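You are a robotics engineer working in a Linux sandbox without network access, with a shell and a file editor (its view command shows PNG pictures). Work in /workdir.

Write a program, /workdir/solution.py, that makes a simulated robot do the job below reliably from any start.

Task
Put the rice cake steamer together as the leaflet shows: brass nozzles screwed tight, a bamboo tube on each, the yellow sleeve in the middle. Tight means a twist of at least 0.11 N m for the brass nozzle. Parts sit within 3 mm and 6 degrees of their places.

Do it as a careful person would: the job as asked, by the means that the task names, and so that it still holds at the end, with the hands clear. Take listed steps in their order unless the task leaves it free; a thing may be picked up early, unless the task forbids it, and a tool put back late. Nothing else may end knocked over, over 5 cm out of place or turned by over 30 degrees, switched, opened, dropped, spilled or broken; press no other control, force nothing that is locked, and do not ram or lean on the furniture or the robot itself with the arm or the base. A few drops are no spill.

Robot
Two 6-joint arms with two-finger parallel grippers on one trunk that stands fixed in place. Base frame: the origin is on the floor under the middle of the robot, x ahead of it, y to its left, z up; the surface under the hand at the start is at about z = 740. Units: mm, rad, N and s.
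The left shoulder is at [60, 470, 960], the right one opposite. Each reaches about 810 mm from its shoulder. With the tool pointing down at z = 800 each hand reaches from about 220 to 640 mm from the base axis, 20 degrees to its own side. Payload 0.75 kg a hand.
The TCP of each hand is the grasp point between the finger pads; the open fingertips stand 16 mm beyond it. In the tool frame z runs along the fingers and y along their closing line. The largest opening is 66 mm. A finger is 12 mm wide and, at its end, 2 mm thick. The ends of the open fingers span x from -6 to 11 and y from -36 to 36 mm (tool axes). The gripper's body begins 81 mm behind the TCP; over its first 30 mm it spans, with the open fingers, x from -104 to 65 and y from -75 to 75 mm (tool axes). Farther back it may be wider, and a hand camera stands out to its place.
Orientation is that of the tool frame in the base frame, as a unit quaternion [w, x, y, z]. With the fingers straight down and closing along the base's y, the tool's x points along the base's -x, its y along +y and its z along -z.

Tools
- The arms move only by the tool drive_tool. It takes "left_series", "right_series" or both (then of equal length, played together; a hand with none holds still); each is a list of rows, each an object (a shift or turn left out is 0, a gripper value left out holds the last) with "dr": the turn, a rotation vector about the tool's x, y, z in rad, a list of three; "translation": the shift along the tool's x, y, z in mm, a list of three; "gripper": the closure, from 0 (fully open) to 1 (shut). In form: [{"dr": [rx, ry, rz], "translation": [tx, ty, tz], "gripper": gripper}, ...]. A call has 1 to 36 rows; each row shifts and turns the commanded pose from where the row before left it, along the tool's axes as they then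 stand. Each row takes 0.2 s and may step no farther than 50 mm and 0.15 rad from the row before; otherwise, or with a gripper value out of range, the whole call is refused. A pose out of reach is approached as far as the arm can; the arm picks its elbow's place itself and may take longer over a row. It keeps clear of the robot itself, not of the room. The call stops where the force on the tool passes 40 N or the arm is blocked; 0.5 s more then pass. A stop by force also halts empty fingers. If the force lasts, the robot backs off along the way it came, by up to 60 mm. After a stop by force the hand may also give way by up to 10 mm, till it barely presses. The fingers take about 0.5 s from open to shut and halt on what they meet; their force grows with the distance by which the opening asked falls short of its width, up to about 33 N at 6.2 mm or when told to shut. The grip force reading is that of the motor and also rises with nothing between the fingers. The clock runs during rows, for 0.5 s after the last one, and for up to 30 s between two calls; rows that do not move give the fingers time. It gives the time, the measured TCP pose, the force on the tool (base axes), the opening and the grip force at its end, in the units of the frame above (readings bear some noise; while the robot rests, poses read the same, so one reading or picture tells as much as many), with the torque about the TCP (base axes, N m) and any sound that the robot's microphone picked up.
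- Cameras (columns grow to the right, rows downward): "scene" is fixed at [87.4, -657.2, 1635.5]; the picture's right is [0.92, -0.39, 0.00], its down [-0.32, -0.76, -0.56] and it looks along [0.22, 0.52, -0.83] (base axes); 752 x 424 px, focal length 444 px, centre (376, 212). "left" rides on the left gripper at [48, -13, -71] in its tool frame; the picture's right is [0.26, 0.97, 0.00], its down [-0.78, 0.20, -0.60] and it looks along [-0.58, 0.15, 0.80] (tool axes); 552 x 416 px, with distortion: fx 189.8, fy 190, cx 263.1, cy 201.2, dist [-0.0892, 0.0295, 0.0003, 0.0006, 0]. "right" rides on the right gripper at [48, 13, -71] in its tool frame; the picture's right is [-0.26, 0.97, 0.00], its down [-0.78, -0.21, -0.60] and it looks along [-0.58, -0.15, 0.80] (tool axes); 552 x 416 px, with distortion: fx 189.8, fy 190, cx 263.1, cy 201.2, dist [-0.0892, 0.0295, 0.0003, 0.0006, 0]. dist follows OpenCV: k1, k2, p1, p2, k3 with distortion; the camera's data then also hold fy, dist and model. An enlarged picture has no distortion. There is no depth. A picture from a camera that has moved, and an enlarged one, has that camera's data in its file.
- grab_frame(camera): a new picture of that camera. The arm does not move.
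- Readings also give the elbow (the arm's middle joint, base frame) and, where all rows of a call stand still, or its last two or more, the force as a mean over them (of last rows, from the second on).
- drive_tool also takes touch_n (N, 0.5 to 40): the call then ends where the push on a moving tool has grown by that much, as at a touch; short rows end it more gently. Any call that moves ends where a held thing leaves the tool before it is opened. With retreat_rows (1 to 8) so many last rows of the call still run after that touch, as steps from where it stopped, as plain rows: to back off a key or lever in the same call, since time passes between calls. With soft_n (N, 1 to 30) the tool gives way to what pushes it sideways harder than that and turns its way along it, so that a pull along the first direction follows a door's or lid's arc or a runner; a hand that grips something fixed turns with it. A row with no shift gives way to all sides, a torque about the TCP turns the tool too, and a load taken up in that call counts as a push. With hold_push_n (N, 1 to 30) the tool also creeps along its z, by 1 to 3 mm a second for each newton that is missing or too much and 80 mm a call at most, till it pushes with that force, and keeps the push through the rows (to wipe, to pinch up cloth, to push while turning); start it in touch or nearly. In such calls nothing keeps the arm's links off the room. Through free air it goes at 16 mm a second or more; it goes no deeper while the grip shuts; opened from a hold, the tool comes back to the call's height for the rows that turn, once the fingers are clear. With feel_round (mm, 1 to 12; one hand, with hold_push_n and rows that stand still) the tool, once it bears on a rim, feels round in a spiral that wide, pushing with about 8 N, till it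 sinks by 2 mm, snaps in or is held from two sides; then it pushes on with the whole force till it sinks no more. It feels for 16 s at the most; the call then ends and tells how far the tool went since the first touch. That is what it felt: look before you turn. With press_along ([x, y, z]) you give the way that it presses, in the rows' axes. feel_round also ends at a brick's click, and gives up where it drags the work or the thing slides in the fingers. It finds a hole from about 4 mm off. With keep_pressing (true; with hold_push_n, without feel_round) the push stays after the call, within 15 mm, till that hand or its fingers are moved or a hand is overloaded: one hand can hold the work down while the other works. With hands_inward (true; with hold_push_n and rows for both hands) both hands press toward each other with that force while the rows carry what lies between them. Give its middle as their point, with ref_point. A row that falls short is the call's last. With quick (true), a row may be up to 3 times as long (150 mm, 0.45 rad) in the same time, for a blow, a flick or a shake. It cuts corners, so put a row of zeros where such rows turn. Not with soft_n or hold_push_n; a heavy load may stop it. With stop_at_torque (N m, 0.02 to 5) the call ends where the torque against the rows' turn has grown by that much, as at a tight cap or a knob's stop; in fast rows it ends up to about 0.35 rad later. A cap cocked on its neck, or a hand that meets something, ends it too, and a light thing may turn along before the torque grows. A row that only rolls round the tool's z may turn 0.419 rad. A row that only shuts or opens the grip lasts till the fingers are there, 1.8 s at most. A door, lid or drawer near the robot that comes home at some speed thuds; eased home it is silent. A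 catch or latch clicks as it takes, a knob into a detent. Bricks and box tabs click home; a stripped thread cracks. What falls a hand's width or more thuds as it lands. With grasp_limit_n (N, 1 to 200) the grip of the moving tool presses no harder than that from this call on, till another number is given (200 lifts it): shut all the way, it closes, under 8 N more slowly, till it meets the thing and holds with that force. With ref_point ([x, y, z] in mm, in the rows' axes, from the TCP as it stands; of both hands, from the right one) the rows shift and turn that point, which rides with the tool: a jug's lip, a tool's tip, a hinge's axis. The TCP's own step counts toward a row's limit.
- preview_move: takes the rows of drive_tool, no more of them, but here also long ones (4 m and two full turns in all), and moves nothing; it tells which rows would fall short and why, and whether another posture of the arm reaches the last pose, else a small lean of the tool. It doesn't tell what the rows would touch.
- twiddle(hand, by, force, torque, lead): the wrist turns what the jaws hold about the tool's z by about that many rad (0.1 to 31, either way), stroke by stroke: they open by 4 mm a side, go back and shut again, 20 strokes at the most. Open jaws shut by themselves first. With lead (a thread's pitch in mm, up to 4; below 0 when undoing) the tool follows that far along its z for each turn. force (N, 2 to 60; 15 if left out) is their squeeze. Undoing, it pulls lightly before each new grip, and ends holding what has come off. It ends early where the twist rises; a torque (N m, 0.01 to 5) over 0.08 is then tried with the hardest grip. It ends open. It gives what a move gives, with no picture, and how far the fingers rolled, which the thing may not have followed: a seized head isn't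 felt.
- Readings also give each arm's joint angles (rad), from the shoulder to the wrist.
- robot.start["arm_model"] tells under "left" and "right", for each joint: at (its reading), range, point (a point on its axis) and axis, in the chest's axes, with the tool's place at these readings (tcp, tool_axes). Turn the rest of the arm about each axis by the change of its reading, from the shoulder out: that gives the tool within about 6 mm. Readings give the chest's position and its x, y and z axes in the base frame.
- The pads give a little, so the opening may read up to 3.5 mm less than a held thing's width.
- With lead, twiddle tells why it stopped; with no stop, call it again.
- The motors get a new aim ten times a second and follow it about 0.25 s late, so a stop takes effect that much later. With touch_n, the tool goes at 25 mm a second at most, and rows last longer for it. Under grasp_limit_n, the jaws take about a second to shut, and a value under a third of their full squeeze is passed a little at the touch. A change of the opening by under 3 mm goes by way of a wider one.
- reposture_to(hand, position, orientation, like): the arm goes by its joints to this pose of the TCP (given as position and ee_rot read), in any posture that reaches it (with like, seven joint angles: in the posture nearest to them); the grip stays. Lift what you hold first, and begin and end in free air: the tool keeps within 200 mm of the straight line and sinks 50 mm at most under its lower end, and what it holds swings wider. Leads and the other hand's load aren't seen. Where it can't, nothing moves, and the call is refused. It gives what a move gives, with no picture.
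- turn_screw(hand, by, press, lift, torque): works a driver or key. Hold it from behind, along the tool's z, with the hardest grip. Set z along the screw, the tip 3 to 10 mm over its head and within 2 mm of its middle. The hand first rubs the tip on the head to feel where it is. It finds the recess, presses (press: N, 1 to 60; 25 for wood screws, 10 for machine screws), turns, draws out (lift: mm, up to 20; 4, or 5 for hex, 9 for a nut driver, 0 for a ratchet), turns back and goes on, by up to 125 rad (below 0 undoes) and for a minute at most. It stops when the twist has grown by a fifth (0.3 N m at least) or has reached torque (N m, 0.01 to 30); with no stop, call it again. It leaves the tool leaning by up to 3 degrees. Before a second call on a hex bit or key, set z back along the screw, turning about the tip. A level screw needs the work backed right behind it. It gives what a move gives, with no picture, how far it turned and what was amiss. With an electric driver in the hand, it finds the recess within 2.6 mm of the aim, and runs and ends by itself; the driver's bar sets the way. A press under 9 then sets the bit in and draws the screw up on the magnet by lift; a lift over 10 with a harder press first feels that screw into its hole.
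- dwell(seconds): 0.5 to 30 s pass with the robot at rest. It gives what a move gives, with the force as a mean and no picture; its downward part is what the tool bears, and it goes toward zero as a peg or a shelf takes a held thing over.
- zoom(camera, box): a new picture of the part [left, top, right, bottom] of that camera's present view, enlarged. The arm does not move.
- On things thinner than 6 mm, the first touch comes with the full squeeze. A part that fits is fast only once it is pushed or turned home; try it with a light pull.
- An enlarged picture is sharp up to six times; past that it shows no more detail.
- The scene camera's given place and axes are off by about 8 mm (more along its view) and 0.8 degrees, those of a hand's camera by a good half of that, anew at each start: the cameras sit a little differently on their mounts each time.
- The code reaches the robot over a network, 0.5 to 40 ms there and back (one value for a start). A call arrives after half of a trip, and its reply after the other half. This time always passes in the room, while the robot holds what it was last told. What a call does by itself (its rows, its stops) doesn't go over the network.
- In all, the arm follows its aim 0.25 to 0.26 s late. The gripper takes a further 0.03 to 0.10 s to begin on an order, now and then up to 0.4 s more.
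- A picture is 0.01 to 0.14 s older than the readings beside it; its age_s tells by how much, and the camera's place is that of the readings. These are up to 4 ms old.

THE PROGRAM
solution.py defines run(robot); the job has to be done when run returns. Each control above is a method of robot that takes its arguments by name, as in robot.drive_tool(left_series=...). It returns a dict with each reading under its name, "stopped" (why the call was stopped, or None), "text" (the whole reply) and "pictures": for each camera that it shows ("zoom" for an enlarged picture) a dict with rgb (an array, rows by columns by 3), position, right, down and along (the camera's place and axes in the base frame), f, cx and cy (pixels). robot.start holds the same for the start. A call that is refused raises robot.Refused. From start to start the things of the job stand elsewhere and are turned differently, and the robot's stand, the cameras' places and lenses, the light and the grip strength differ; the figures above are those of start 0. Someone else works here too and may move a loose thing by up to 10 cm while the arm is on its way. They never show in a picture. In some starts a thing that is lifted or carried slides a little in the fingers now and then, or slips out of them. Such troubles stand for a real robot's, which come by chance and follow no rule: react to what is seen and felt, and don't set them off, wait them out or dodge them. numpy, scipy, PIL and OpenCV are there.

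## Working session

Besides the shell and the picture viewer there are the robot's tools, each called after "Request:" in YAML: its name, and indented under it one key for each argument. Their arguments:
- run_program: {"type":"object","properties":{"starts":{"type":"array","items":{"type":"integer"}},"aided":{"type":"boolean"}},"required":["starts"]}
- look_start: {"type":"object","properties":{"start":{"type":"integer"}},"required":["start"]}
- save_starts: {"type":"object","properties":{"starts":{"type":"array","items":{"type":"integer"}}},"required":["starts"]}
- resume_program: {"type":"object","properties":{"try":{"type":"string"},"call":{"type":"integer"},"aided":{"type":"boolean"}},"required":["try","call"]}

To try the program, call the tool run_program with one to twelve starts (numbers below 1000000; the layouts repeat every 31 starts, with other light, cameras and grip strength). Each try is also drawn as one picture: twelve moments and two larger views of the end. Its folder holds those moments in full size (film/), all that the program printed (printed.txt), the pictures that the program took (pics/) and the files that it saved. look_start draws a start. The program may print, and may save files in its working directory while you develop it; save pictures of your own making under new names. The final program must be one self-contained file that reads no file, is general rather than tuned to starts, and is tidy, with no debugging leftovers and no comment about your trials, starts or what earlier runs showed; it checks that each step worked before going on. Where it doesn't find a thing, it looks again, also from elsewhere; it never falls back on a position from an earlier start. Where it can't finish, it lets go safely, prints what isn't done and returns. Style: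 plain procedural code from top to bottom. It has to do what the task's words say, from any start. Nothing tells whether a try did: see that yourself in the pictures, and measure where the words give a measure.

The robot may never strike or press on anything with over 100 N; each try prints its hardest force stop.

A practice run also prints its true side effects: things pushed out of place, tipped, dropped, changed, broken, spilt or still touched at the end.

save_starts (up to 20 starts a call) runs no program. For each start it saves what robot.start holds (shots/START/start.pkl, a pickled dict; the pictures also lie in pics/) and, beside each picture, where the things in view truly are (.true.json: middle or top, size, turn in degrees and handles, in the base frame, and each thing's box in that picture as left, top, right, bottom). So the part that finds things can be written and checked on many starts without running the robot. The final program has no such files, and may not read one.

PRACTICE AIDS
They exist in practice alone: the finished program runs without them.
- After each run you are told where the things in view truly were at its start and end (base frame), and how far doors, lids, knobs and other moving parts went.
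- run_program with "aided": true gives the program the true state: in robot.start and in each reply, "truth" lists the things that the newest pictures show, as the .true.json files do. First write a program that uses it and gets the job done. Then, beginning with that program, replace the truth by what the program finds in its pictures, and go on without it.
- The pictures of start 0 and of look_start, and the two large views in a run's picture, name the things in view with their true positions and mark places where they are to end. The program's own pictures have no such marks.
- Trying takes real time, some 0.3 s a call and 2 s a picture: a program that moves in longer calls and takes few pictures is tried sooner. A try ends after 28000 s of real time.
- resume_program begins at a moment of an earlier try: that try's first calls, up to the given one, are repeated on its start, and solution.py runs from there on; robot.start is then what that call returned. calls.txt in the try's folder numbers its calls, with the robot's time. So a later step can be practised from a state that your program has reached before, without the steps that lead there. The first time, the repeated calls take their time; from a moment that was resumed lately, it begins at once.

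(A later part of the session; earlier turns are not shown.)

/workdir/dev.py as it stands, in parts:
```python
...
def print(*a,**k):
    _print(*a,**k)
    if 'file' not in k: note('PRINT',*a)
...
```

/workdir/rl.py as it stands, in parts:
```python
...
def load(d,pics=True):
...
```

```bash
cd /workdir; cat src/g_room.py src/i_act.py
```

```text
# ---------------------------------------------------------------- room for the hand, on maps of height

FINE, MAP_CORNER, MAP_SIZE = 2.0, np.array([-100, -900]), (900, 520)
FINGER_MARGINS, BODY_MARGINS, TRAVEL_MARGIN = np.array([3, 6, 10, 16]), np.array([8, 11, 15, 22]), 22
CROWDING = np.array([np.inf, 4.0, 1.6, 0.5, 0.0])  # the cost of a pose, by the number of margins that it keeps
# A finger's sections in the tool's axes: z, x from, x to, y from, y to; y counts from half of the opening.
FINGER = np.array([(-72, -32, 10, 7, 30), (-55, -32, 24, 7, 30), (-30, -19, 16.5, 5, 22.5), (16, -2, 7.5, 0, 2.5)])


def skin(low, high):
    points = grid(*[np.linspace(a, b, int((b - a) / 15) + 2) for a, b in zip(low, high)])
    return points[((points == low) | (points == high)).any(1)]


BODY = np.vstack([skin((-32, -75, -100), (10, 75, -72)), skin((42, -26, -90), (66, 26, -66)),
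                  skin((-104, -22, -130), (-55, 22, -93))] + [ring(42, z)[::8, :3] for z in range(-230, -90, 20)])
# The robot's own deck and the feet of its arms.
DECK = [grid((-100, 180), (-800, 800), (836,))]
DECK += [ring(radius, z, 60, y)[:, :3] for y in (-470, 470) for radius, z in ((115, 880), (70, 1000))]


def finger_cloud(width):
    z = np.r_[16, 12, 7:-73:-7]
    x0, x1, y0, y1 = (np.interp(z, FINGER[:, 0], column) for column in FINGER.T[1:])
    points = np.vstack([np.c_[x, y, z] for x, y in ((x0, y0), (x1, y0), (x0, y1), (x1, y1), ((x0 + x1) / 2, y1))])
    return np.vstack([finger_points(points, side, width) for side in (1, -1)])


def height_map(things, margins):
    """For each margin: the greatest height within that distance."""
    heights = np.full(MAP_SIZE, TABLE, np.float32)
    pieces = [apply(t.pose, piece) for t in but(None, things + S.boards) for piece in solids(t.form)] + S.clutter + DECK
    for piece in sorted(pieces, key=lambda piece: piece[:, 2].max()):
        cells = np.rint((piece[:, :2] - MAP_CORNER) / FINE).astype(np.int32)
        cv2.fillConvexPoly(heights, cv2.convexHull(cells), piece[:, 2].max())
    discs = [cv2.getStructuringElement(cv2.MORPH_ELLIPSE, (2 * int(np.ceil(m / FINE)) + 1,) * 2) for m in margins]
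    return np.dstack([cv2.dilate(heights, disc) for disc in discs])


def headroom(heights, poses, cloud):
    """For each pose and margin: how far the cloud stays over the map."""
    points = apply(poses, cloud)
    return (points[..., 2:] - lookup(heights, (points[..., :2] - MAP_CORNER) / FINE, TABLE)).min(-2)


def surroundings(things, between_fingers=None):
    return height_map(but(between_fingers, things), FINGER_MARGINS), height_map(things, BODY_MARGINS)


def strain(hand, poses):
    """The cost of reaching each series of poses: infinite where the arm can't, and high where it had trouble."""
    q = backward(hand, poses)
    least = np.where((np.abs(np.diff(q, axis=-2)) > 1.2).any((-1, -2)), -1, slack(hand, q).min(-1))
    cost = np.where(least > 0.04, 2.5 * np.clip(1 - least / 0.25, 0, 1), np.inf)
    for T in S.arm[hand].shunned:
        apart = (length(place(poses) - place(T)) / 90) ** 2 + ((poses - T)[..., :3, :3] ** 2).sum((-1, -2))
        cost = cost + 4 * np.exp(-apart.min(-1))
    return cost


def shun():
    """From now on, other poses are preferred to that of the working hand."""
    S.arm[S.hand].shunned.append(tool(S.hand))


def awkwardness(hand, poses, width, around, lift):
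    """The cost of tool poses that the hand comes down to from lift mm above."""
    cost = strain(hand, at(np.linspace(0, lift, 4)[:, None] * Z) @ poses[:, None])
    cost[np.abs(poses[:, 2, 1]) > 0.6] = np.inf
    fine = np.isfinite(cost)
    if fine.any():
        kept = headroom(around[0], poses[fine], finger_cloud(width)) > 1.5
        kept &= headroom(around[1], poses[fine], BODY) > 0.6 * BODY_MARGINS
        cost[fine] += CROWDING[kept.sum(1)] + 3 * np.abs(poses[fine, 2, 1])
    return cost


def route(hand, A, B, heights, cloud):
    """The lowest clear way from A to B: up, across by the joints, and down. Gives its two corners' joint angles."""
    def clear(q):
        return headroom(heights, forward(hand, q), cloud)[:, 0] > 16

    ends = []
    for T in (A, B):
        q = backward(hand, at(np.arange(0, 280, 14)[:, None] * Z) @ T)
        q = q[np.cumprod(slack(hand, q) > -0.04) > 0]
        ends.append(q[clear(q)])
    for i, j in sorted(np.ndindex(len(ends[0]), len(ends[1])), key=lambda pair: sum(pair) + max(pair)):
        if clear(np.linspace(ends[0][i], ends[1][j], 36)).all():
            return ends[0][i], ends[1][j]
    return None


def hand_cloud(width, held=None, hold=None):
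    return np.vstack([finger_cloud(width), BODY] + ([apply(hold, thing_cloud(held))] if held else []))


def travel(hand, T, width=0):
    """Take the hand, with what it holds, over all things to a pose. Once it is clear, it may take a new width."""
    heights = height_map(but(S.held, S.things), [TRAVEL_MARGIN])
    tops = route(hand, tool(hand), T, heights, hand_cloud(max(opening(hand), width), S.held, S.hold))
    if tops is None:
        raise Trouble(f"the {hand} hand has no clear way")
    if gap(tool(hand), forward(hand, tops[0]))[0] > 1:
        line(hand, forward(hand, tops[0]))
    if width and abs(opening(hand) - width) > 1:
        jaws(hand, width)
    drive(hand, swing_path(hand, joints(hand), tops[1], 130 if S.held else 180))
    if gap(T, forward(hand, tops[1]))[0] > 1:
        line(hand, T)


def park(hand):
    T = pointing([250, SIDE[hand] * 470, 1050])
    if gap(tool(hand), T)[0] > 60:
        travel(hand, T)


def take_turn(hand):
    """One arm works at a time."""
    S.hand = "left" if hand == "right" else "right"
    park(S.hand)
    S.hand = hand


# ---------------------------------------------------------------- looking, picking and putting

CLOSE_REACHES, GOOD_FIT = (5, 3, 2, 1.2, 0.8, 0.6), 0.42
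LET_GO_BELOW = {"lid": 4.5, "nozzle": 2.5, "tube": 12, "sleeve": 12}  # heights from which a part finds its seat


def look(hand, things):
    """An enlarged view of these things."""
    blank = S.arm[hand].blank
    points = apply(inverse(camera_of(hand, motors(hand))), np.vstack([corners(t) for t in things]))
    size = np.array(blank.usable.shape[::-1], float)
    pixels = project(blank, points)[0].clip(0, size)
    half = size / 2 * np.clip(((np.ptp(pixels, axis=0) + 40) / size).max(), 0.2, 1)
    centre = np.clip((pixels.min(0) + pixels.max(0)) / 2, half, size - half)
    return hand_view(hand, snapshot(hand, np.r_[centre - half, centre + half]))


def measure(view, thing, shift, tilt, variants=np.eye(4)[None]):
    """Fit a thing to a close view. If it doesn't fit well, it is searched for nearby, also in turned variants."""
    others = but(thing, S.things)
    T, share = fit([view], thing.form, thing.pose, shift, tilt, CLOSE_REACHES, others)
    if share < 0.6:
        poses, across = at(place(thing.pose)) @ variants @ at(-place(thing.pose)) @ thing.pose, np.arange(-14, 15, 2)
        for heights in ([0], (-10, -5, 5, 10)):
            for guess in scan([view], thing.form, poses, grid(across, across, heights), 2, others):
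                other, better = fit([view], thing.form, guess, shift, tilt, CLOSE_REACHES[1:], others)
                T, share = (other, better) if better > share + 0.04 else (T, share)
    if share < GOOD_FIT:
        raise Trouble(f"the {thing} isn't seen where it should be")
    thing.pose = T
    if thing is S.lid:
        follow_lid()


def measure_resting(view, thing):
    flat, lying = thing.kind not in HEIGHT, tilt_of(thing.pose) > 1
    level = tilt_of(thing.pose) < 0.02 and thing.stud is None and thing is not S.lid
    turns = (0, -4, 4, -8, 8) if flat else (0, -12, 12, -24, 24, -36, 36) if lying else (0,)
    height, rock = (1.5, 0) if level else (2, 2)
    measure(view, thing, (4, 4, height), (rock, rock, 3 * (flat or lying)), about(Z, np.radians(turns)))


def measure_held(hand, view):
    """The thing may have slid or swung between the pads."""
    S.held.pose = tool(hand) @ S.hold
    swings = np.array([frame(turn(angle * tool(hand)[:3, 1]), 0 * Z) for angle in np.radians(np.arange(-20, 21, 5))])
    measure(view, S.held, (3, 3, 3), (4, 4, 3 * (S.held is S.lid)), swings)
    S.hold = inverse(tool(hand)) @ S.held.pose


def hover_over(thing, T):
    """The tool pose T, raised till the fingertips are over the thing."""
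    extra = 0 if thing.kind in HEIGHT else 20
    return at((corners(thing)[:, 2].max() + 16 + 12 + extra - T[2, 3]) * Z) @ T


def close_on(hand, thing, size):
    jaws(hand, 0)
    if not max(1, size - 4.5) < opening(hand) < size + 2.5:
        raise Trouble(f"the fingers didn't close on the {thing}")


def grasp(way):
    """Measure a thing from just above, and grip it. Tells whether it stood near enough to the plan for that."""
    hand, thing, size = way.hand, way.thing, GRIPS[way.thing.kind].size
    grip = inverse(thing.pose) @ way.start @ way.grip
    take_turn(hand)
    travel(hand, hover_over(thing, thing.pose @ grip), size + OPEN_WIDE)
    measure_resting(look(hand, [thing]), thing)
    T = thing.pose @ grip
    if gap(T, way.start @ way.grip)[0] > 7:
        if thing is S.boiler:  # from so near, any two long edges may pass for its walls
            raise Trouble("the boiler isn't where it was")
        return False
    settle(hand, hover_over(thing, T), within=2.5)
    line(hand, at(5 * Z) @ T, 50)
    settle(hand, T, within=0.9)
    close_on(hand, thing, size)
    S.held, S.hold, S.taken_at = thing, inverse(way.grip), T
    return True


def release(hand, spare):
    """Let go, and lift the fingers clear."""
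    thing, S.held = S.held, None
    thing.pose = tool(hand) @ S.hold
    jaws(hand, GRIPS[thing.kind].size + spare)
    line(hand, hover_over(thing, tool(hand)), 60)


def lower(hand, goal, entry, floor=0.0):
    """Lower the held thing till it is down at the floor or bears on something, and give its height over the goal.

    Just over the height of entry it waits till it is in line. A joint may stick for a few steps in free air."""
    def offset():
        return (apply(tool(hand), place(S.hold)) - place(goal)) @ axes

    axes = goal[:3, :3] if tilt_of(goal) < 0.1 else np.eye(3)
    stalled, waits, free_sag = 0, 5 * (entry > 0), S.arm[hand].sag
    while offset()[2] > floor + 0.6 and stalled < (6 if S.reply[hand + "_wrist_force"][2] > 8 else 16):
        before = offset()[2]
        step = np.clip(before - 3, 2.5, 16) if before < entry - 4 else 3.5 if before > entry + 6 else 2.5
        if waits and entry + 0.5 < before < entry + 4 and length(offset()[:2]) > 0.8:
            step, waits = 0.3, waits - 1
        step_to(hand, at(max(before - step, floor - 1) * axes[:, 2]) @ goal @ inverse(S.hold))
        sunk = before - offset()[2]
        stalled = 0 if sunk > 0.6 * step else stalled + min(step - sunk, step)
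    S.arm[hand].sag = free_sag
    return offset()[2]


def aim_at(view, under, relative):
    """Measure what a thing is to go on, and give the goal that lies so from it. The rest of the steamer moves along."""
    before = under.pose
    measure_resting(view, under)
    if under is S.boiler and gap(before, under.pose)[0] < 3:
        under.pose = between(before, under.pose, 0.5)  # the held lid hides most of the boiler
    goal = under.pose @ relative
    if under.stud is not None:
        join_lid_and_boiler(at(place(under.pose - before) * (1, 1, 0)) @ S.lid.pose)
    return goal


def put(way):
    """Bring the held thing over its goal, measure both there, and lower it. If it sticks, try a little aside."""
    hand, thing, under, goal = way.hand, way.thing, way.under, way.goal
    relative, limit = (inverse(under.pose) @ goal, LET_GO_BELOW[thing.kind]) if under else (None, 7)

    def above(T):
        return at((way.entry + HOVER) * Z) @ T @ inverse(S.hold)

    def go(T):
        travel(hand, T)
        thing.pose = tool(hand) @ S.hold

    in_sight = under and showing(hand, opening(hand), above(goal)[None], [under])[0] > 0.35
    if under and not in_sight:
        across = np.arange(-120, 121, 30)
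        shifts = grid(across, across, (40, 80))
        outlook = viewpoint([under], [hand], at(shifts) @ above(goal), length(shifts) / 80)
        if outlook:
            go(outlook.pose)
            goal = aim_at(look(hand, [under]), under, relative)
    for attempt in range(7):
        go(above(goal))
        view = look(hand, [thing, under] if in_sight else [thing])
        measure_held(hand, view)
        goal = aim_at(view, under, relative) if in_sight else goal
        if gap(S.hold, inverse(way.grip))[1] > 0.35:
            raise Trouble(f"the {thing} has swung in the fingers")
        aim = at(apply(about(Z, 2.5 * attempt), 2 * X * (attempt > 1))) @ goal
        settle(hand, above(aim), place(S.hold), 2.5)
        left = lower(hand, aim, way.entry, -7 * (thing is S.lid))
        if left < -6.4:
            raise Trouble(f"nothing bears the {thing}")
        if left > limit:
            thing.pose = tool(hand) @ S.hold
            measure_held(hand, look(hand, [thing]))
            left = (thing.pose - goal)[2, 3]
        needs_new_grip = thing is S.lid and gap(S.hold, inverse(way.grip))[0] > 4 and left < SKIRT + 4
        if left < limit or needs_new_grip:
            return
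    raise Trouble(f"the {thing} doesn't go down into its place")


def is_in_place(view, part):
    """The part is sought on its seat, and also above it."""
    fits = [fit([view], part.form, at(z * Z) @ part.pose, (2, 2, 2), (1.5, 1.5, 0), CLOSE_REACHES, but(part, S.things))
            for z in (0, 6, 14, 28)]
    seated = max([share for T, share in fits if sits_on(part.stud, part.kind, T)], default=0)
    return bool(seated > max(FAIR_FIT, max(share for _, share in fits) - 0.03))


def carry(way):
    """Move a thing, and see that it has come to rest as it should."""
    hand, thing = way.hand, way.thing
    if not grasp(way):
        return
    thing.stud, thing.turned, thing.tight = None, 0.0, False
    put(way)
    release(hand, OPEN_NARROW if way.under else OPEN_WIDE)
    if thing is S.lid:
        S.lid_on, S.checked = True, False
    elif way.under:
        thing.stud = way.stud
        follow_lid()
        S.checked = is_in_place(look(hand, [thing]), thing) and bool(loose_parts())
    else:
        if tilt_of(thing.pose) < 1:
            thing.pose = at([*apply(thing.pose, 10 * Z)[:2], level_at(place(thing.pose))])
        measure_resting(look(hand, [thing]), thing)
        straighten(thing)


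def drag(way, goal):
    """Slide the boiler over the table, by its wall or by a thing that sits on it."""
    hand, thing = way.hand, way.thing
    if not grasp(way):
        return
    start, S.taken_at = tool(hand) @ S.hold, None
    goal = at((start - goal)[2, 3] * Z) @ goal
    lift = at(6 * Z * (thing is S.boiler))
    far, angle = gap(start, goal)
    poses = [lift @ between(start, goal, share) @ inverse(S.hold) for share in eased((far + 150 * angle) / 9)]
    drive(hand, backward(hand, np.array(poses)))
    settle(hand, goal @ inverse(S.hold), place(S.hold), 2.5)
    release(hand, OPEN_NARROW)
    if S.lid_on:
        join_lid_and_boiler(thing.pose)
        S.checked = False
    else:
        thing.pose = on_the_table(thing.pose)
        measure_resting(look_down_on([thing]), thing)


def look_down_on(things):
    """A view of the boiler, or of the lid and the boiler, from well above."""
    heading, lean, distance = grid(np.radians(np.arange(0, 360, 30)), np.radians((0, 14, 28)), (130, 170, 210)).T
    poses = pointing(middle(things[0]), yaw_of(things[0].pose) + heading, lean) @ at(-distance[:, None] * Z)
    outlook = viewpoint(things, list(SIDE), poses, distance / 60)
    if outlook is None:
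        raise Trouble(f"no camera gets a view of the {things[0]}")
    take_turn(outlook.hand)
    travel(outlook.hand, outlook.pose, WIDEST)
    return look(outlook.hand, things + mounted_parts())


# ---------------------------------------------------------------- screwing

PITCH, STROKE = 1.5, 5.4
SPIGOT, DISC = Bag(height=31.5, size=18), Bag(height=20, size=40)  # where a nozzle is gripped for turning
FREE_TURN, WHOLE_TURN = 5.2 * np.pi, 6.2 * np.pi  # a nozzle turns freely at least so far, and is down after so far
WRIST_STIFFNESS = 7.3  # N m for each rad that the last joint lags behind its aim
TWIST_SNUG, TWIST_TIGHT, TWIST_MOST = 0.1, 0.16, 0.26  # N m; the job asks for 0.11


def twist(hand):
    return SIDE[hand] * (motors(hand)[5] - S.arm[hand].aim[5]) * WRIST_STIFFNESS


def turn_nozzle(hand, nozzle, angle):
    """Gives the twist that the nozzle then takes."""
    roll(hand, angle, angle * PITCH / (2 * np.pi))
    nozzle.turned += angle
    return twist(hand) - np.mean(S.arm[hand].idle_twists)


def run_down(hand, nozzle):
    """One quick stroke by the spigot, where the pads slip before they can do harm. Tells whether the nozzle is snug."""
    end, twists = nozzle.turned + STROKE, [0]
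    while nozzle.turned < end - 0.01:
        step = 0.8 if nozzle.turned < FREE_TURN and twists[-1] < TWIST_SNUG else 0.27
        twists.append(turn_nozzle(hand, nozzle, min(step, end - nozzle.turned)))
        if (min(twists[-2:]) > TWIST_SNUG or twists[-1] > 1.4 * TWIST_SNUG or nozzle.turned > WHOLE_TURN
                or opening(hand) < SPIGOT.size - 2.5):
            return True
    return False


def tighten(hand, nozzle):
    """One slow stroke by the disc, where the pads have more leverage. Tells whether the nozzle is tight."""
    end, twists = nozzle.turned + STROKE - 0.12, []
    while nozzle.turned < end:
        twists.append(turn_nozzle(hand, nozzle, 0.12 if len(twists) > 2 and max(twists[-3:]) < 0.08 else 0.04))
        if twists[-1] > TWIST_MOST or sum(twists[-6:]) / 6 > TWIST_TIGHT:
            return True
    return False


def screw(nozzle):
    """Screw a nozzle down, stroke by stroke, till the twist shows that it is tight."""
    hand = min(SIDE, key=lambda hand: length(place(nozzle.pose) - shoulder(hand)))
    wrist = backward(hand, pointing(place(nozzle.pose) + SPIGOT.height * Z))[5] - S.arm[hand].offsets[5]

    def pose(height):
        return pointing(apply(nozzle.pose, 16 * Z) + (height - 16) * Z, STROKE / 2 - SIDE[hand] * wrist)

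    def remeasure():
        measure(look(hand, [nozzle]), nozzle, (3, 3, 2), (2, 2, 0))

    take_turn(hand)
    travel(hand, pose(SPIGOT.height + 30), SPIGOT.size + OPEN_NARROW)
    remeasure()
    snug = False
    for _ in range(9):
        grip = DISC if snug or nozzle.turned > WHOLE_TURN else SPIGOT
        if grip is DISC:
            jaws(hand, DISC.size + OPEN_NARROW)
        line(hand, pose(grip.height + 4), 40)
        settle(hand, pose(grip.height), within=0.5)
        roll(hand, 0.1)
        S.arm[hand].idle_twists.append(twist(hand))
        close_on(hand, nozzle, grip.size)
        if grip is SPIGOT:
            roll(hand, 0, 2.0)
            snug, tight = run_down(hand, nozzle), False
        else:
            tight = tighten(hand, nozzle)
        jaws(hand, grip.size + OPEN_NARROW)
        rise(hand, SPIGOT.height + 9 - grip.height, 40)
        roll(hand, SIDE[hand] * motors(hand)[5] - STROKE / 2)
        remeasure()
        offset = place(nozzle.pose) - place(seat("nozzle", nozzle.stud))
        if tight and offset[2] < (0.9 if nozzle.turned > FREE_TURN else 0.6) * THREAD:
            nozzle.tight = True
            join_lid_and_boiler(at(offset) @ S.lid.pose)
            return
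    raise Trouble("a nozzle doesn't come up tight")
```

```bash
cd /workdir; cat src/j_main.py
```

```text
# ---------------------------------------------------------------- the job

MOST_STEPS, MOST_TROUBLES = 80, 14
SEATED = 4.5  # a lid is either home, or off by more than this with its skirt on or outside of the rim
MISHAPS = Trouble, ValueError, cv2.error  # the last two where a fit or a plan has nothing to go by
# Poses of the left hand for looking over the table: x, y, z, heading and lean. The right hand mirrors them.
SURVEY = np.array([(250, 180, 1020, -20, 0), (340, 70, 960, -35, 0), (455, 30, 960, -25, 25), (470, 170, 990, 15, 20),
                   (570, 300, 960, -85, 5), (450, 330, 950, -20, 25), (470, 470, 960, 10, 20), (330, 480, 980, 25, 5),
                   (330, 330, 950, -50, 5), (250, 470, 1050, 0, 0)], float)


def survey_pictures(hand):
    """Pictures from all over the hand's side; each further survey takes them from somewhere else."""
    take_turn(hand)
    heights, pictures = height_map(S.things, [2 * TRAVEL_MARGIN]), []
    elsewhere = np.random.default_rng(S.troubles).uniform(-1, 1, SURVEY.shape) * (25, 35, 0, 25, 0) * (S.troubles > 0)
    for x, y, z, heading, lean in SURVEY + elsewhere:
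        T = pointing([x, SIDE[hand] * y, z], np.radians(SIDE[hand] * heading), np.radians(lean))
        T = at(max(0, 30 - headroom(heights, T[None], hand_cloud(WIDEST)).min()) * Z) @ T
        if slack(hand, backward(hand, T)) > 0:
            travel(hand, T, WIDEST)
            pictures.append(snapshot(hand))
    return pictures


def survey():
    """Look over the whole table. The first survey that finds the things also calibrates the arms."""
    pictures = {hand: survey_pictures(hand) for hand in SIDE}
    first = S.table is None
    if first:
        for hand in SIDE:
            find_mount(hand, pictures[hand])
    views = [hand_view(hand, picture) for hand in SIDE for picture in pictures[hand]]
    if first:
        spots = calibrate(views)
        for hand, arm in S.arm.items():
            balance_colours(hand, views)
            view = next(v for v in views if v.hand == hand)
            arm.blank = Bag(camera=np.eye(4), f=view.f, centre=view.centre, lens=view.lens, usable=view.usable)
    find_things(views)
    found = but(None, [S.boiler, S.lid] * (not S.lid_on) + S.boards + loose_parts())
    level = [thing for thing in found if straighten(thing)]
    if first:
        S.clutter = find_clutter(spots)
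        S.table = cv2.convexHull(np.vstack([corners(t)[:, :2] for t in level]).astype(np.float32))
    for thing in S.things:
        if thing.pose is None:
            raise Trouble(f"the {thing} isn't found")
    S.lid_on, S.checked, S.surveyed = bool(lid_offset() < 15), False, True
    for thing in loose_parts():
        thing.stud = stud_under(thing.kind, thing.pose)


def set_aside(thing, path, target=None):
    """Set a part down somewhere else. If the hand can't get at a thing, a near neighbour goes first."""
    def distance(part):
        return length(corners(thing)[:, :2] - middle(part)[:2]).min()

    way = way_aside(pick_options(thing), path, (), target) if thing.kind in HEIGHT else None
    for neighbour in sorted(but(thing, loose_parts()), key=distance):
        if not way and distance(neighbour) < 115:
            way = way_aside(pick_options(neighbour), path, [thing])
    if not way:
        raise Trouble(f"no hand gets at the {thing}")
    carry(way)


def bring_boiler(path):
    """Slide the boiler along a path. What is in the way is set aside first."""
    blocking, thing = in_the_way(path), steamer_handle()
    own_path = path @ inverse(S.boiler.pose) @ thing.pose
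    way = None if blocking else way_to_drag(thing, own_path)
    if way:
        drag(way, own_path[-1])
    else:
        parts = blocking or loose_parts()
        set_aside(min(parts, key=lambda t: length(place(path) - middle(t)).min() - corners(t)[:, 2].max()), path)


def step_for_room():
    """The next step that brings the boiler within reach, or frees a part that the steamer would bar; or None."""
    too_far = untightened() and out_of_reach(S.boiler.pose) > (16 if S.lid_on else 8)
    badly_placed = too_far or np.isinf(lid_strain(S.boiler.pose))
    stuck = [part for part in barred_parts(S.boiler.pose) if np.isinf(pick_options(part).costs).all()]
    path = boiler_path(stuck) if badly_placed or stuck else None
    ahead = S.boiler.pose[None] if path is None else path
    for part in barred_parts(ahead[-1]):
        way = way_aside(pick_options(part), ahead)
        if way:
            return "making room round the boiler", lambda: carry(way)
    return None if path is None else ("sliding the boiler", lambda: bring_boiler(path))


def put_on(choices):
    """Of these pairs of a thing and a stud, do the easiest. An awkward part is first set down somewhere better."""
    options, target, here = [], None, S.boiler.pose[None]
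    for thing, stud in choices:
        if target is None or thing.kind == "sleeve":
            target = mounting(thing, stud)
        way = way_to_mount(pick_options(thing), target)
        options.append((way.cost if way else np.inf, way, thing, target))
    cost, way, thing, target = min(options, key=lambda option: option[0])
    if way is None:
        set_aside(thing, here, target)
    else:
        aside = cost > 7 and thing.kind in HEIGHT and way_aside(pick_options(thing), here, (), target)
        carry(aside if aside and aside.onward + 3 < cost else way)


def sight_boiler(view):
    """Where the boiler stands under the lid, by where its handles stand out best, and how far the lid is off its seat.

    Unless one place is clearly the best, the boiler is taken to be right under the lid."""
    guess = on_the_table(S.lid.pose)
    points, tangents = visible_edges(view, HANDLES, guess, ())
    centres = apply(guess, np.mean(HANDLES.blocks, 1))
    outward, across = points - centres[length(points[:, None] - centres).argmin(1)], np.arange(-13, 14)
    normals = unit(np.cross(tangents, points - place(view.camera)))
    normals *= np.sign((normals * outward).sum(1, keepdims=True))
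    shifts = grid(across, across, [0]) @ guess[:3, :3].T
    probes = points + shifts[:, None] + np.multiply.outer((-1.2, 1.2), normals)[:, None]
    light = np.log(cv2.GaussianBlur(view.rgb.mean(2, dtype=np.float32), (0, 0), 1) + 10)
    inner, outer = lookup(light, project(view, probes)[0])
    shown = unhidden(view, probes.reshape(-1, 3), [S.lid] + mounted_parts()).reshape(probes.shape[:3]).all(0)
    scores = ((outer - inner).clip(-0.3, 0.7) * shown).sum(1)
    best = shifts[scores.argmax()]
    clear = scores.max() > scores[length(shifts - best) > 4].max() + 2
    S.boiler.pose = at(best * clear) @ guess
    return Bag(clear=clear, pose=S.boiler.pose, offset=lid_offset())


def check_steamer():
    """Measure all that has been put together. What seems amiss or doesn't show is looked at from other sides."""
    doubtful = [t for t in mounted_parts() if t.kind != "nozzle" or not mounted("tube", t.stud)]
    handles, sightings, seated = Bag(form=HANDLES, pose=on_the_table(S.lid.pose)), [], False
    for _ in range(5):
        view = look_down_on([S.lid] + (doubtful if seated else [handles]))
        measure_resting(view, S.lid)
        sightings.append(sight_boiler(view))
        best = min(sightings, key=lambda sighting: (not sighting.clear, sighting.offset))
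        seated = best.clear and best.offset < SEATED
        doubtful = [part for part in doubtful if not is_in_place(view, part)]
        if seated and not doubtful:
            break
        shun()
    S.boiler.pose = best.pose
    S.lid_on = S.checked = bool(best.offset < SEATED)
    if S.lid_on:
        join_lid_and_boiler(S.lid.pose)
    for part in doubtful:
        part.stud = None
    if doubtful:
        raise Trouble(f"the {doubtful[0]} isn't on its stud any more")


def stud_for(part):
    """The leaflet shows the red sleeve on the left, the yellow one in the middle, the green one on the right."""
    if part.colour == "yellow":
        return 1
    studs = [stud for stud in bare(part.kind) if stud != 1 or part.kind != "sleeve"]
    return studs[0] if part.colour in ("brass", "green") else studs[-1]


def has_to_come_off(part):
    """Tubes and sleeves keep the hand from a lid that isn't seated; a sleeve may have dropped on the wrong tube."""
    misplaced = part.kind == "sleeve" and (part.colour == "yellow") != (part.stud == 1)
    return misplaced or (part.kind != "nozzle" and not S.lid_on)


def next_step():
    """The next step, as words and a function; None when all is done. The parts go on in the leaflet's order."""
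    if not S.surveyed:
        return "looking over the table", survey
    if S.lid_on and not S.checked:
        return "checking the steamer", check_steamer
    step = step_for_room() if S.lid_on or not lid_lies_on_boiler() else None
    if step:
        return step
    for part in mounted_parts():
        if has_to_come_off(part):
            return f"taking the {part} off again", lambda: set_aside(part, S.boiler.pose[None])
    if not S.lid_on:
        return "putting the lid on", lambda: put_on([(S.lid, None)])
    for nozzle in untightened():
        if nozzle.stud is not None:
            return "screwing a nozzle tight", lambda: screw(nozzle)
    for kind in HEIGHT:
        if bare(kind):
            choices = [(t, stud_for(t)) for t in loose_parts() if t.kind == kind]
            return f"putting the {kind}s on", lambda: put_on(choices)
    return None


def let_go():
    """Set down what is held where it was taken, open the hand and lift it."""
    hand = S.hand
    try:
        if S.held and S.taken_at is not None and opening(hand) > GRIPS[S.held.kind].size - 5:
            travel(hand, at(HOVER * Z) @ S.taken_at)
            lower(hand, S.taken_at @ S.hold, 0)
            S.held.pose = S.taken_at @ S.hold
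    except (*MISHAPS, S.robot.Refused) as trouble:
        print(f"While setting down the {S.held}: {trouble}.")
    S.held = None
    try:
        jaws(hand, opening(hand) + OPEN_NARROW)
        park(hand)
    except (*MISHAPS, S.robot.Refused) as trouble:
        print(f"While lifting the hand: {trouble}.")


def what_is_left():
    left = ["the lid isn't on"] * (not S.lid_on) + [f"a {part} isn't on" for part in loose_parts()]
    left += ["a nozzle isn't tight" for part in mounted_parts() if part.kind == "nozzle" and not part.tight]
    return ", ".join(left) or "the last check and the clearing of the hands"


def begin(robot):
    S.robot, S.reply = robot, robot.start
    S.arm = {hand: Bag(offsets=np.zeros(6), shift=np.zeros(3), shunned=[], idle_twists=[]) for hand in SIDE}
    S.boiler, S.lid, S.boards = Thing("boiler"), Thing("lid"), [Thing("nozzle board"), Thing("tube board")]
    S.things = [S.boiler, S.lid] + [Thing(kind, colour) for kind, colour in ROUND_PARTS]
    S.clutter, S.table, S.hand, S.held, S.hold = [], None, "left", None, None
    S.surveyed, S.lid_on, S.checked, S.troubles = False, False, False, 0
    for hand in SIDE:
        forget_aim(hand)


def run(robot):
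    begin(robot)
    for _ in range(MOST_STEPS):
        doing = "planning"
        try:
            step = next_step()
            if step is None:
                for hand in SIDE:
                    park(hand)
                print("The steamer is put together.")
                return
            doing, action = step
            action()
        except (*MISHAPS, robot.Refused) as trouble:
            print(f"While {doing}: {trouble}.")
            S.surveyed, S.troubles = False, S.troubles + 1
            shun()
            let_go()
            if S.troubles > MOST_TROUBLES:
                break
    let_go()
    print(f"Not done: {what_is_left()}.")
```

```bash
cd /workdir; cat rl.py; cat > t_y.py <<'E'
import pickle,numpy as np,cv2
np.set_printoptions(suppress=True,precision=2,linewidth=200)
f=open('runs/034_start50/log.pkl','rb');i=0
while True:
    try: n,k,r=pickle.load(f)
    except EOFError: break
    if 872<=i<=879 or 966<=i<=973:
        h='left' if i<900 else 'right'
        rows=k.get(h+'_series',[])
        print(i,n,len(rows),r[h+'_position'],r[h+'_joint angles'],r[h+'_wrist_force'],r[h+'_opening'],r[h+'_elbow'])
        if i in(877,971):
            for w in rows[:8]: print('    ',np.round(w.get('translation',[0]*3),1),np.round(w.get('dr',[0]*3),2))
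        if i in (875,877,969,971):
            for c,p in r['pictures'].items():
                cv2.imwrite(f'/tmp/p{i}_{c}.png',cv2.imdecode(p['rgb'],1)[...,::-1])
    i+=1
E
python t_y.py; ls /tmp/p*.png; grep -n "def stud_under" -A14 src/*.py; grep -n "def sits_on" -A8 src/*.py;  grep -n "def lid_offset" -A8 src/*.py
```

```text
import pickle,cv2,glob,numpy as np
def load(d,pics=True):
    if not d.startswith('runs'): d=glob.glob('runs/'+d+'*')[0] if '_' not in d else 'runs/'+d
    out=[];f=open(d+'/log.pkl','rb')
    while True:
        try: n,k,r=pickle.load(f)
        except (EOFError,pickle.UnpicklingError): break
        if pics:
            for p in r['pictures'].values(): p['rgb']=cv2.imdecode(p['rgb'],1)
        out.append((n,k,r))
    return out
872 drive_tool 1 [351.6, 51.4, 831.4] [0.993, 0.707, 0.0, 1.271, -0.084, 1.194, -0.609] [0.2, -1.2, 7.1] 7.6 [191.9, 269.0, 1148.0]
873 drive_tool 8 [350.4, 55.8, 883.3] [0.99, 0.651, 0.0, 1.19, -0.077, 1.365, -0.621] [1.3, -1.6, -9.4] 7.6 [186.4, 279.6, 1161.8]
874 drive_tool 9 [473.7, 104.2, 937.5] [0.728, 0.798, 0.0, 0.74, -0.01, 1.623, -0.902] [-10.4, 9.3, -7.5] 7.7 [250.9, 297.1, 1124.2]
875 dwell 0 [473.8, 104.1, 937.5] [0.728, 0.798, 0.0, 0.74, -0.01, 1.623, -0.902] [-9.0, 9.1, -6.7] 7.7 [250.9, 297.1, 1124.2]
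src/e_parts.py:150:def stud_under(kind, T):
src/e_parts.py-151-    """The stud on which a part in this pose sits, or None."""
src/e_parts.py-152-    return next((stud for stud in range(len(STUDS)) if sits_on(stud, kind, T)), None)
src/e_parts.py-153-
src/e_parts.py-154-
src/e_parts.py-155-def bare(kind):
src/e_parts.py-156-    """The studs that lack a part of this kind, from right to left."""
src/e_parts.py-157-    studs = [stud for stud in range(len(STUDS)) if not mounted(kind, stud)]
src/e_parts.py-158-    return sorted(studs, key=lambda stud: seat(kind, stud)[1, 3])
src/e_parts.py:145:def sits_on(stud, kind, T):
src/e_parts.py-146-    local = inverse(seat(kind, stud, False)) @ T
src/e_parts.py-147-    return length(local[:2, 3]) < 6 and -8 < local[2, 3] < (3 if kind == "nozzle" else 9) and tilt_of(local) < 0.15
src/e_parts.py-148-
src/e_parts.py-149-
src/e_parts.py-150-def stud_under(kind, T):
src/e_parts.py-151-    """The stud on which a part in this pose sits, or None."""
src/e_parts.py-152-    return next((stud for stud in range(len(STUDS)) if sits_on(stud, kind, T)), None)
src/e_parts.py-153-
src/e_parts.py:128:def lid_offset():
src/e_parts.py-129-    """How far the lid's edge is from its place on the boiler."""
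src/e_parts.py-130-    goal, edge = S.boiler.pose @ LID_SEAT, np.array([110 * X, -110 * X, 50 * Y, -50 * Y])
src/e_parts.py-131-    return np.abs(apply(inverse(goal) @ lid_like(goal), edge) - edge).max()
src/e_parts.py-132-
src/e_parts.py-133-
src/e_parts.py-134-def lid_lies_on_boiler():
src/e_parts.py-135-    return bool(over(S.boiler, place(S.lid.pose)))
src/e_parts.py-136-Traceback (most recent call last):
  File "/workdir/t_y.py", line 10, in <module>
    print(i,n,len(rows),r[h+'_position'],r[h+'_joint angles'],r[h+'_wrist_force'],r[h+'_opening'],r[h+'_elbow'])
                        ~^^^^^^^^^^^^^^^
KeyError: 'left_position'
ls: cannot access '/tmp/p*.png': No such file or directory
```

```bash
cd /workdir; cat src/b_move.py; grep -n "def viewpoint" -A28 src/*.py; grep -n "def thing_cloud" -A12 src/*.py
```

```text
# ---------------------------------------------------------------- moving the soft arms

JOINT_BAND = np.array([0.0013, 0.0105, 0.0033, 0.003, 0.0015, 0.0015])  # half of the friction's dead band
JOINT_STILL = np.array([0.0005, 0.0007, 0.001, 0.004, 0.004, 0.006])


def read_pose(hand):
    w, x, y, z = S.reply[hand + "_ee_rot"]
    return frame(Rotation.from_quat([x, y, z, w]).as_matrix(), S.reply[hand + "_position"])


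def finer(hand, angles, reckoned):
    """The motors' angles, refined by a tool pose that the robot has reckoned from them."""
    fine = backward(hand, at(S.arm[hand].shift) @ reckoned)
    return fine if np.abs(fine - angles).max() < 0.03 else angles


def motors(hand):
    return finer(hand, np.array(S.reply[hand + "_joint angles"])[[0, 1, 3, 4, 5, 6]], read_pose(hand))


def joints(hand):
    return motors(hand) + S.arm[hand].offsets


def tool(hand):
    """Where the tool truly is."""
    return forward(hand, joints(hand))


def opening(hand):
    return S.reply[hand + "_opening"]


def forget_aim(hand):
    """At the start and after a stop, the robot's aim lies where the arm stands."""
    arm = S.arm[hand]
    arm.aim, arm.sag, arm.way = motors(hand), np.zeros(6), np.zeros(6)


def command(hand, rows):
    """Tells whether the rows ran to their end."""
    S.reply = S.robot.drive_tool(**{hand + "_series": rows})
    if S.reply["stopped"] or "out of reach" in S.reply["text"]:
        forget_aim(hand)
        return False
    return True


def send(hand, rows):
    for k in range(0, len(rows), 36):
        if not command(hand, rows[k:k + 36]):
            raise Trouble(f"the {hand} arm " + (S.reply["stopped"] or "fell short"))


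def drive(hand, path):
    """Drive through true joint angles. Each joint's aim leads by its sag and by its friction band."""
    arm = S.arm[hand]
    if np.isnan(path).any() or slack(hand, path).min() < min(-0.06, slack(hand, joints(hand)) - 0.02):
        raise Trouble(f"a pose is out of the {hand} arm's reach")
    last = turned = motors(hand)
    aim, way, lead, rows = arm.aim, arm.way, arm.aim - last, []
    for q in path - arm.offsets:
        moving = np.abs(q - last) > JOINT_STILL
        flips = moving & (np.sign(q - last) != way)
        way = np.where(moving, np.sign(q - last), way)
        lead = np.where(flips, arm.sag + way * JOINT_BAND, lead)
        turned, last = np.where(flips, last, turned), np.where(moving, q, last)
        A, B = forward(hand, aim), forward(hand, last + lead)
        far, angle = gap(A, B)
        n = int(max(far / 48, angle / 0.145)) + 1
        for k in range(n):
            step = inverse(between(A, B, k / n)) @ between(A, B, (k + 1) / n)
            rows.append({"translation": place(step).tolist(), "dr": turn_vector(step[:3, :3]).tolist()})
        aim = last + lead
    send(hand, rows + [{}])
    q = motors(hand)
    if np.abs(aim - q).max() > 0.25:
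        forget_aim(hand)
        raise Trouble(f"the {hand} arm didn't get where it was sent")
    arm.sag = np.where((q - turned) * way > 0.003, aim - q - way * JOINT_BAND, arm.sag)
    arm.aim, arm.way = aim, way


def step_to(hand, T):
    drive(hand, backward(hand, T[None]))


def eased(rows):
    """Shares of a way, one for each row, that begin and end gently."""
    n = max(1, int(np.ceil(rows)))
    steps = np.ones(n) if n < 3 else np.r_[0.3, 0.7, np.ones(n - 2), 0.7, 0.3]
    return np.cumsum(steps) / steps.sum()


def line(hand, T, speed=80):
    """Move straight to a pose."""
    A = tool(hand)
    far, angle = gap(A, T)
    drive(hand, backward(hand, np.array([between(A, T, s) for s in eased(max(far, 300 * angle) / (0.2 * speed))])))


def rise(hand, height, speed=80):
    line(hand, at(height * Z) @ tool(hand), speed)


def settle(hand, T, point=np.zeros(3), within=0.6, axes=(1, 1, 1)):
    """Correct what the soft joints leave over, till a point of the tool's frame is where T has it along these axes."""
    for _ in range(6):
        A = tool(hand)
        miss, askew = (apply(T, point) - apply(A, point)) * axes, all(axes) and gap(A, T)[1] > 0.015
        if length(miss * [1, 1, 0.5]) < within and not askew:
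            return
        step_to(hand, T if askew else at(0.9 * miss) @ A)


def roll(hand, angle, push=0.0):
    """Turn the last joint alone, and follow along the tool's z."""
    arm, n = S.arm[hand], int(abs(angle) / 0.41) + 1
    send(hand, [{"dr": [0, 0, float(angle / n)], "translation": [0, 0, float(push / n)]}] * n + [{}])
    arm.aim = backward(hand, forward(hand, arm.aim) @ at(push * Z) @ about(Z, angle))
    arm.way[5] = np.sign(-SIDE[hand] * angle) or arm.way[5]


def jaws(hand, width):
    command(hand, [{"gripper": float(1 - min(width, WIDEST) / WIDEST)}])


def swing_path(hand, a, b, speed=180):
    """Joint angles from a to b, one set for each row."""
    tips = place(forward(hand, a + np.linspace(0, 1, 7)[:, None] * (b - a)))
    rows = max(length(np.diff(tips, axis=0)).sum() / (0.2 * speed), np.abs(b - a).max() / (0.2 * speed / 270))
    return a + eased(rows)[:, None] * (b - a)
src/h_plan.py:312:def viewpoint(things, hands, poses, extra_costs):
src/h_plan.py-313-    """Of these hands and tool poses, the pair that gives the best view of the things; None if none gives any."""
src/h_plan.py-314-    width = opening(hands[0]) if S.held else WIDEST
src/h_plan.py-315-    heights, cloud = height_map(but(S.held, S.things), [TRAVEL_MARGIN]), hand_cloud(width, S.held, S.hold)
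src/h_plan.py-316-    clear, options = headroom(heights, poses, cloud)[:, 0] > 20, []
src/h_plan.py-317-    for hand in hands:
src/h_plan.py-318-        cost = extra_costs + strain(hand, poses[:, None]) + 0.1 * np.abs(backward(hand, poses) - joints(hand)).sum(1)
src/h_plan.py-319-        fine = np.flatnonzero(clear & np.isfinite(cost))
src/h_plan.py-320-        options += [Bag(hand=hand, pose=poses[k], cost=cost[k] - 20 * shown)
src/h_plan.py-321-                    for k, shown in zip(fine, showing(hand, width, poses[fine], things)) if shown > 0.15]
src/h_plan.py-322-    options = sorted(options, key=lambda option: option.cost)[:20]
src/h_plan.py-323-    return next((o for o in options if route(o.hand, tool(o.hand), o.pose, heights, cloud)), None)
src/e_parts.py:62:def thing_cloud(thing):
src/e_parts.py-63-    points = np.vstack([thing.form.lines[0][::2, :3]] + [piece[::3] for piece in solids(thing.form)])
src/e_parts.py-64-    return np.vstack([points * [1, 1, share] for share in (0, 0.33, 0.67, 1)])
src/e_parts.py-65-
src/e_parts.py-66-
src/e_parts.py-67-def middle(thing):
src/e_parts.py-68-    return corners(thing).mean(0)
src/e_parts.py-69-
src/e_parts.py-70-
src/e_parts.py-71-def but(thing, things):
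src/e_parts.py-72-    """The other things, as far as their places are known."""
src/e_parts.py-73-    return [t for t in things if t is not thing and t.pose is not None]
src/e_parts.py-74-
```

```bash
cd /workdir; sed -i "s/        print(i,n,len(rows)/        if h+'_position' in r: print(i,n,len(rows)/; s/(875,877,969,971)/(876,877,970,971)/" t_y.py; python t_y.py; ls /tmp/p*.png; sed -n 875,880p runs/034_start50/calls.txt | cut -c1-400; ls runs/034_start50 | grep -v "^ck\|^d0\|^d1"
```

```text
872 drive_tool 1 [351.6, 51.4, 831.4] [0.993, 0.707, 0.0, 1.271, -0.084, 1.194, -0.609] [0.2, -1.2, 7.1] 7.6 [191.9, 269.0, 1148.0]
873 drive_tool 8 [350.4, 55.8, 883.3] [0.99, 0.651, 0.0, 1.19, -0.077, 1.365, -0.621] [1.3, -1.6, -9.4] 7.6 [186.4, 279.6, 1161.8]
874 drive_tool 9 [473.7, 104.2, 937.5] [0.728, 0.798, 0.0, 0.74, -0.01, 1.623, -0.902] [-10.4, 9.3, -7.5] 7.7 [250.9, 297.1, 1124.2]
875 dwell 0 [473.8, 104.1, 937.5] [0.728, 0.798, 0.0, 0.74, -0.01, 1.623, -0.902] [-9.0, 9.1, -6.7] 7.7 [250.9, 297.1, 1124.2]
877 drive_tool 9 [381.0, 61.7, 862.0] [0.908, 0.777, 0.0, 1.037, -0.009, 1.452, -0.682] [-4.8, 6.9, -5.3] 7.7 [215.5, 269.0, 1135.0]
     [-5.6 -6.5 -8. ] [-0.01 -0.01 -0.  ]
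     [-10.5 -13.4   3.8] [ 0.    0.   -0.01]
     [-13.6 -20.1   5.5] [ 0.    0.   -0.01]
     [-11.8 -21.1   5.7] [ 0.    0.   -0.01]
     [-10.  -22.    5.8] [ 0.    0.   -0.01]
     [ -8.1 -22.6   5.9] [ 0.    0.   -0.01]
     [ -4.5 -16.2   4.2] [ 0.    0.   -0.01]
     [-1.6 -7.   1.8] [ 0.  0. -0.]
878 drive_tool 6 [383.6, 66.3, 890.4] [0.897, 0.768, 0.0, 0.96, -0.005, 1.567, -0.688] [1.8, -1.2, -8.9] 7.7 [219.2, 274.2, 1133.2]
879 drive_tool 6 [355.3, 52.4, 905.8] [0.984, 0.616, 0.0, 1.176, -0.079, 1.367, -0.627] [7.4, -9.5, -6.6] 7.7 [182.9, 284.5, 1176.9]
966 drive_tool 1 [349.5, 41.7, 831.2] [1.044, 0.841, 0.0, 1.028, 0.042, 1.084, -0.457] [-0.1, -0.7, 3.0] 7.4 [192.0, -241.4, 1113.6]
967 drive_tool 8 [343.2, 36.7, 860.1] [1.045, 0.84, 0.0, 0.925, 0.047, 1.264, -0.456] [9.0, 15.9, -12.9] 7.5 [191.0, -241.4, 1114.4]
968 drive_tool 10 [462.1, -52.4, 914.3] [0.759, 0.845, 0.0, 0.737, 0.133, 1.485, -0.794] [26.3, 24.7, -11.3] 7.5 [251.3, -287.2, 1115.6]
969 dwell 0 [462.0, -52.2, 914.8] [0.759, 0.845, 0.0, 0.737, 0.133, 1.485, -0.794] [25.8, 25.6, -11.8] 7.5 [253.7, -289.9, 1113.3]
971 drive_tool 9 [458.9, -49.0, 915.3] [0.766, 0.843, 0.0, 0.735, 0.133, 1.485, -0.785] [-0.8, -0.9, -2.7] 7.5 [248.0, -285.8, 1115.0]
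     [-5.2  7.   4.3] [-0.  0.  0.]
     [-10.6  11.9   3.4] [ 0.  0. -0.]
     [-15.6  18.8   4.6] [-0. -0. -0.]
     [-14.8  19.6   4.4] [-0.   -0.01 -0.  ]
     [-13.9  20.2   4.3] [-0.   -0.01 -0.  ]
     [-13.1  20.9   4.1] [-0.   -0.01 -0.  ]
     [-8.6 15.   2.8] [-0. -0. -0.]
     [-3.7  6.8  1.2] [-0. -0.  0.]
972 drive_tool 9 [348.9, 33.6, 859.0] [1.037, 0.834, 0.0, 0.941, 0.042, 1.244, -0.463] [15.8, 26.5, -10.9] 7.5 [192.5, -245.2, 1118.1]
973 drive_tool 3 [349.8, 38.0, 834.9] [1.04, 0.833, 0.0, 1.033, 0.038, 1.098, -0.459] [16.9, 29.5, -15.3] 7.5 [189.9, -243.7, 1116.3]
/tmp/p876_zoom.png
/tmp/p970_zoom.png
875 1133.0 s dwell
876 1133.0 s zoom
877 1135.0 s drive_tool
878 1136.8 s drive_tool
879 1138.5 s drive_tool
880 1140.4 s drive_tool
calls.txt
film
film.png
log.pkl
pics
printed.txt
solution.py
trace.txt
```

```bash
cd /workdir; grep -h "STEP" runs/03[1-4]_*/trace.txt | grep -v "checking\|looking" | grep -o "lid [0-9.]*$" | awk '{print int($2)}' | sort -n | uniq -c; cat ed.py; sed -n 74,150p src/e_parts.py
```

```text
    222 0
     19 1
     13 2
      7 3
      2 4
      2 5
      1 6
      1 8
      1 10
import re
def sub(f,a,b,n=1):
    f='/workdir/src/'+f;s=open(f).read()
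    assert s.count(a)>=1,(f,a[:60])
    assert n!=1 or s.count(a)==1,('many',f,a[:60])
    open(f,'w').write(s.replace(a,b))
def fn(f,name,text):
    """replace (or delete) a top-level function"""
    f='/workdir/src/'+f;s=open(f).read()
    m=re.search(r'^def '+name+r'\(.*?(?=^\S|\Z)',s.replace('\ndef '+name+'(','\ndef '+name+'(',1),re.S|re.M)
    i=s.index('\ndef '+name+'(')+1
    m=re.search(r'\n\n\n(?=\S)',s[i:]);j=i+m.end() if m else len(s)
    text=text.strip('\n')
    s=s[:i]+((text+('\n\n\n' if m else '\n')) if text else '')+s[j:]
    open(f,'w').write(s.rstrip('\n')+'\n')


def beside(thing):
    """The things that stay where they are when this one is carried."""
    return [t for t in but(thing, S.things) if thing is not S.lid or t.stud is None]


def over(thing, points, margin=0.0):
    """Which points lie over a board or over the boiler's body."""
    low, high = thing.form.slabs[0]
    return (np.abs(apply(inverse(thing.pose), points)[..., :2]) < np.add(high[:2], margin)).all(-1)


def level_at(points):
    """The height of the table or board at these points."""
    return TABLE + BOARD * np.any([over(board, points) for board in S.boards], axis=0)


def on_the_table(T):
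    return at([*place(T)[:2], TABLE]) @ about(Z, yaw_of(T))


def loose_parts():
    return [t for t in S.things if t.kind in HEIGHT and t.stud is None]


def mounted_parts():
    return [t for t in S.things if t.stud is not None]


def untightened():
    return [t for t in S.things if t.kind == "nozzle" and not t.tight]


def mounted(kind, stud):
    return next((t for t in S.things if t.kind == kind and t.stud == stud), None)


def seat(kind, stud, tight=True):
    """Where a part belongs on the lid."""
    height = DISC_TOP if kind != "nozzle" else 0 if tight else THREAD
    return S.lid.pose @ at([STUDS[stud], 0, PLATE + height])


def follow_lid():
    for thing in mounted_parts():
        thing.pose = seat(thing.kind, thing.stud, thing.tight)


def lid_like(T):
    """The lid's pose, or that with a half turn if it is nearer to T."""
    return min((S.lid.pose, S.lid.pose @ about(Z, np.pi)), key=lambda pose: gap(pose, T)[1])


def lid_offset():
    """How far the lid's edge is from its place on the boiler."""
    goal, edge = S.boiler.pose @ LID_SEAT, np.array([110 * X, -110 * X, 50 * Y, -50 * Y])
    return np.abs(apply(inverse(goal) @ lid_like(goal), edge) - edge).max()


def lid_lies_on_boiler():
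    return bool(over(S.boiler, place(S.lid.pose)))


def join_lid_and_boiler(T):
    """The boiler stands at the place and the turn of T, and the lid sits on it."""
    S.boiler.pose = on_the_table(T)
    S.lid.pose = S.boiler.pose @ LID_SEAT
    follow_lid()


def sits_on(stud, kind, T):
    local = inverse(seat(kind, stud, False)) @ T
    return length(local[:2, 3]) < 6 and -8 < local[2, 3] < (3 if kind == "nozzle" else 9) and tilt_of(local) < 0.15


def stud_under(kind, T):
```

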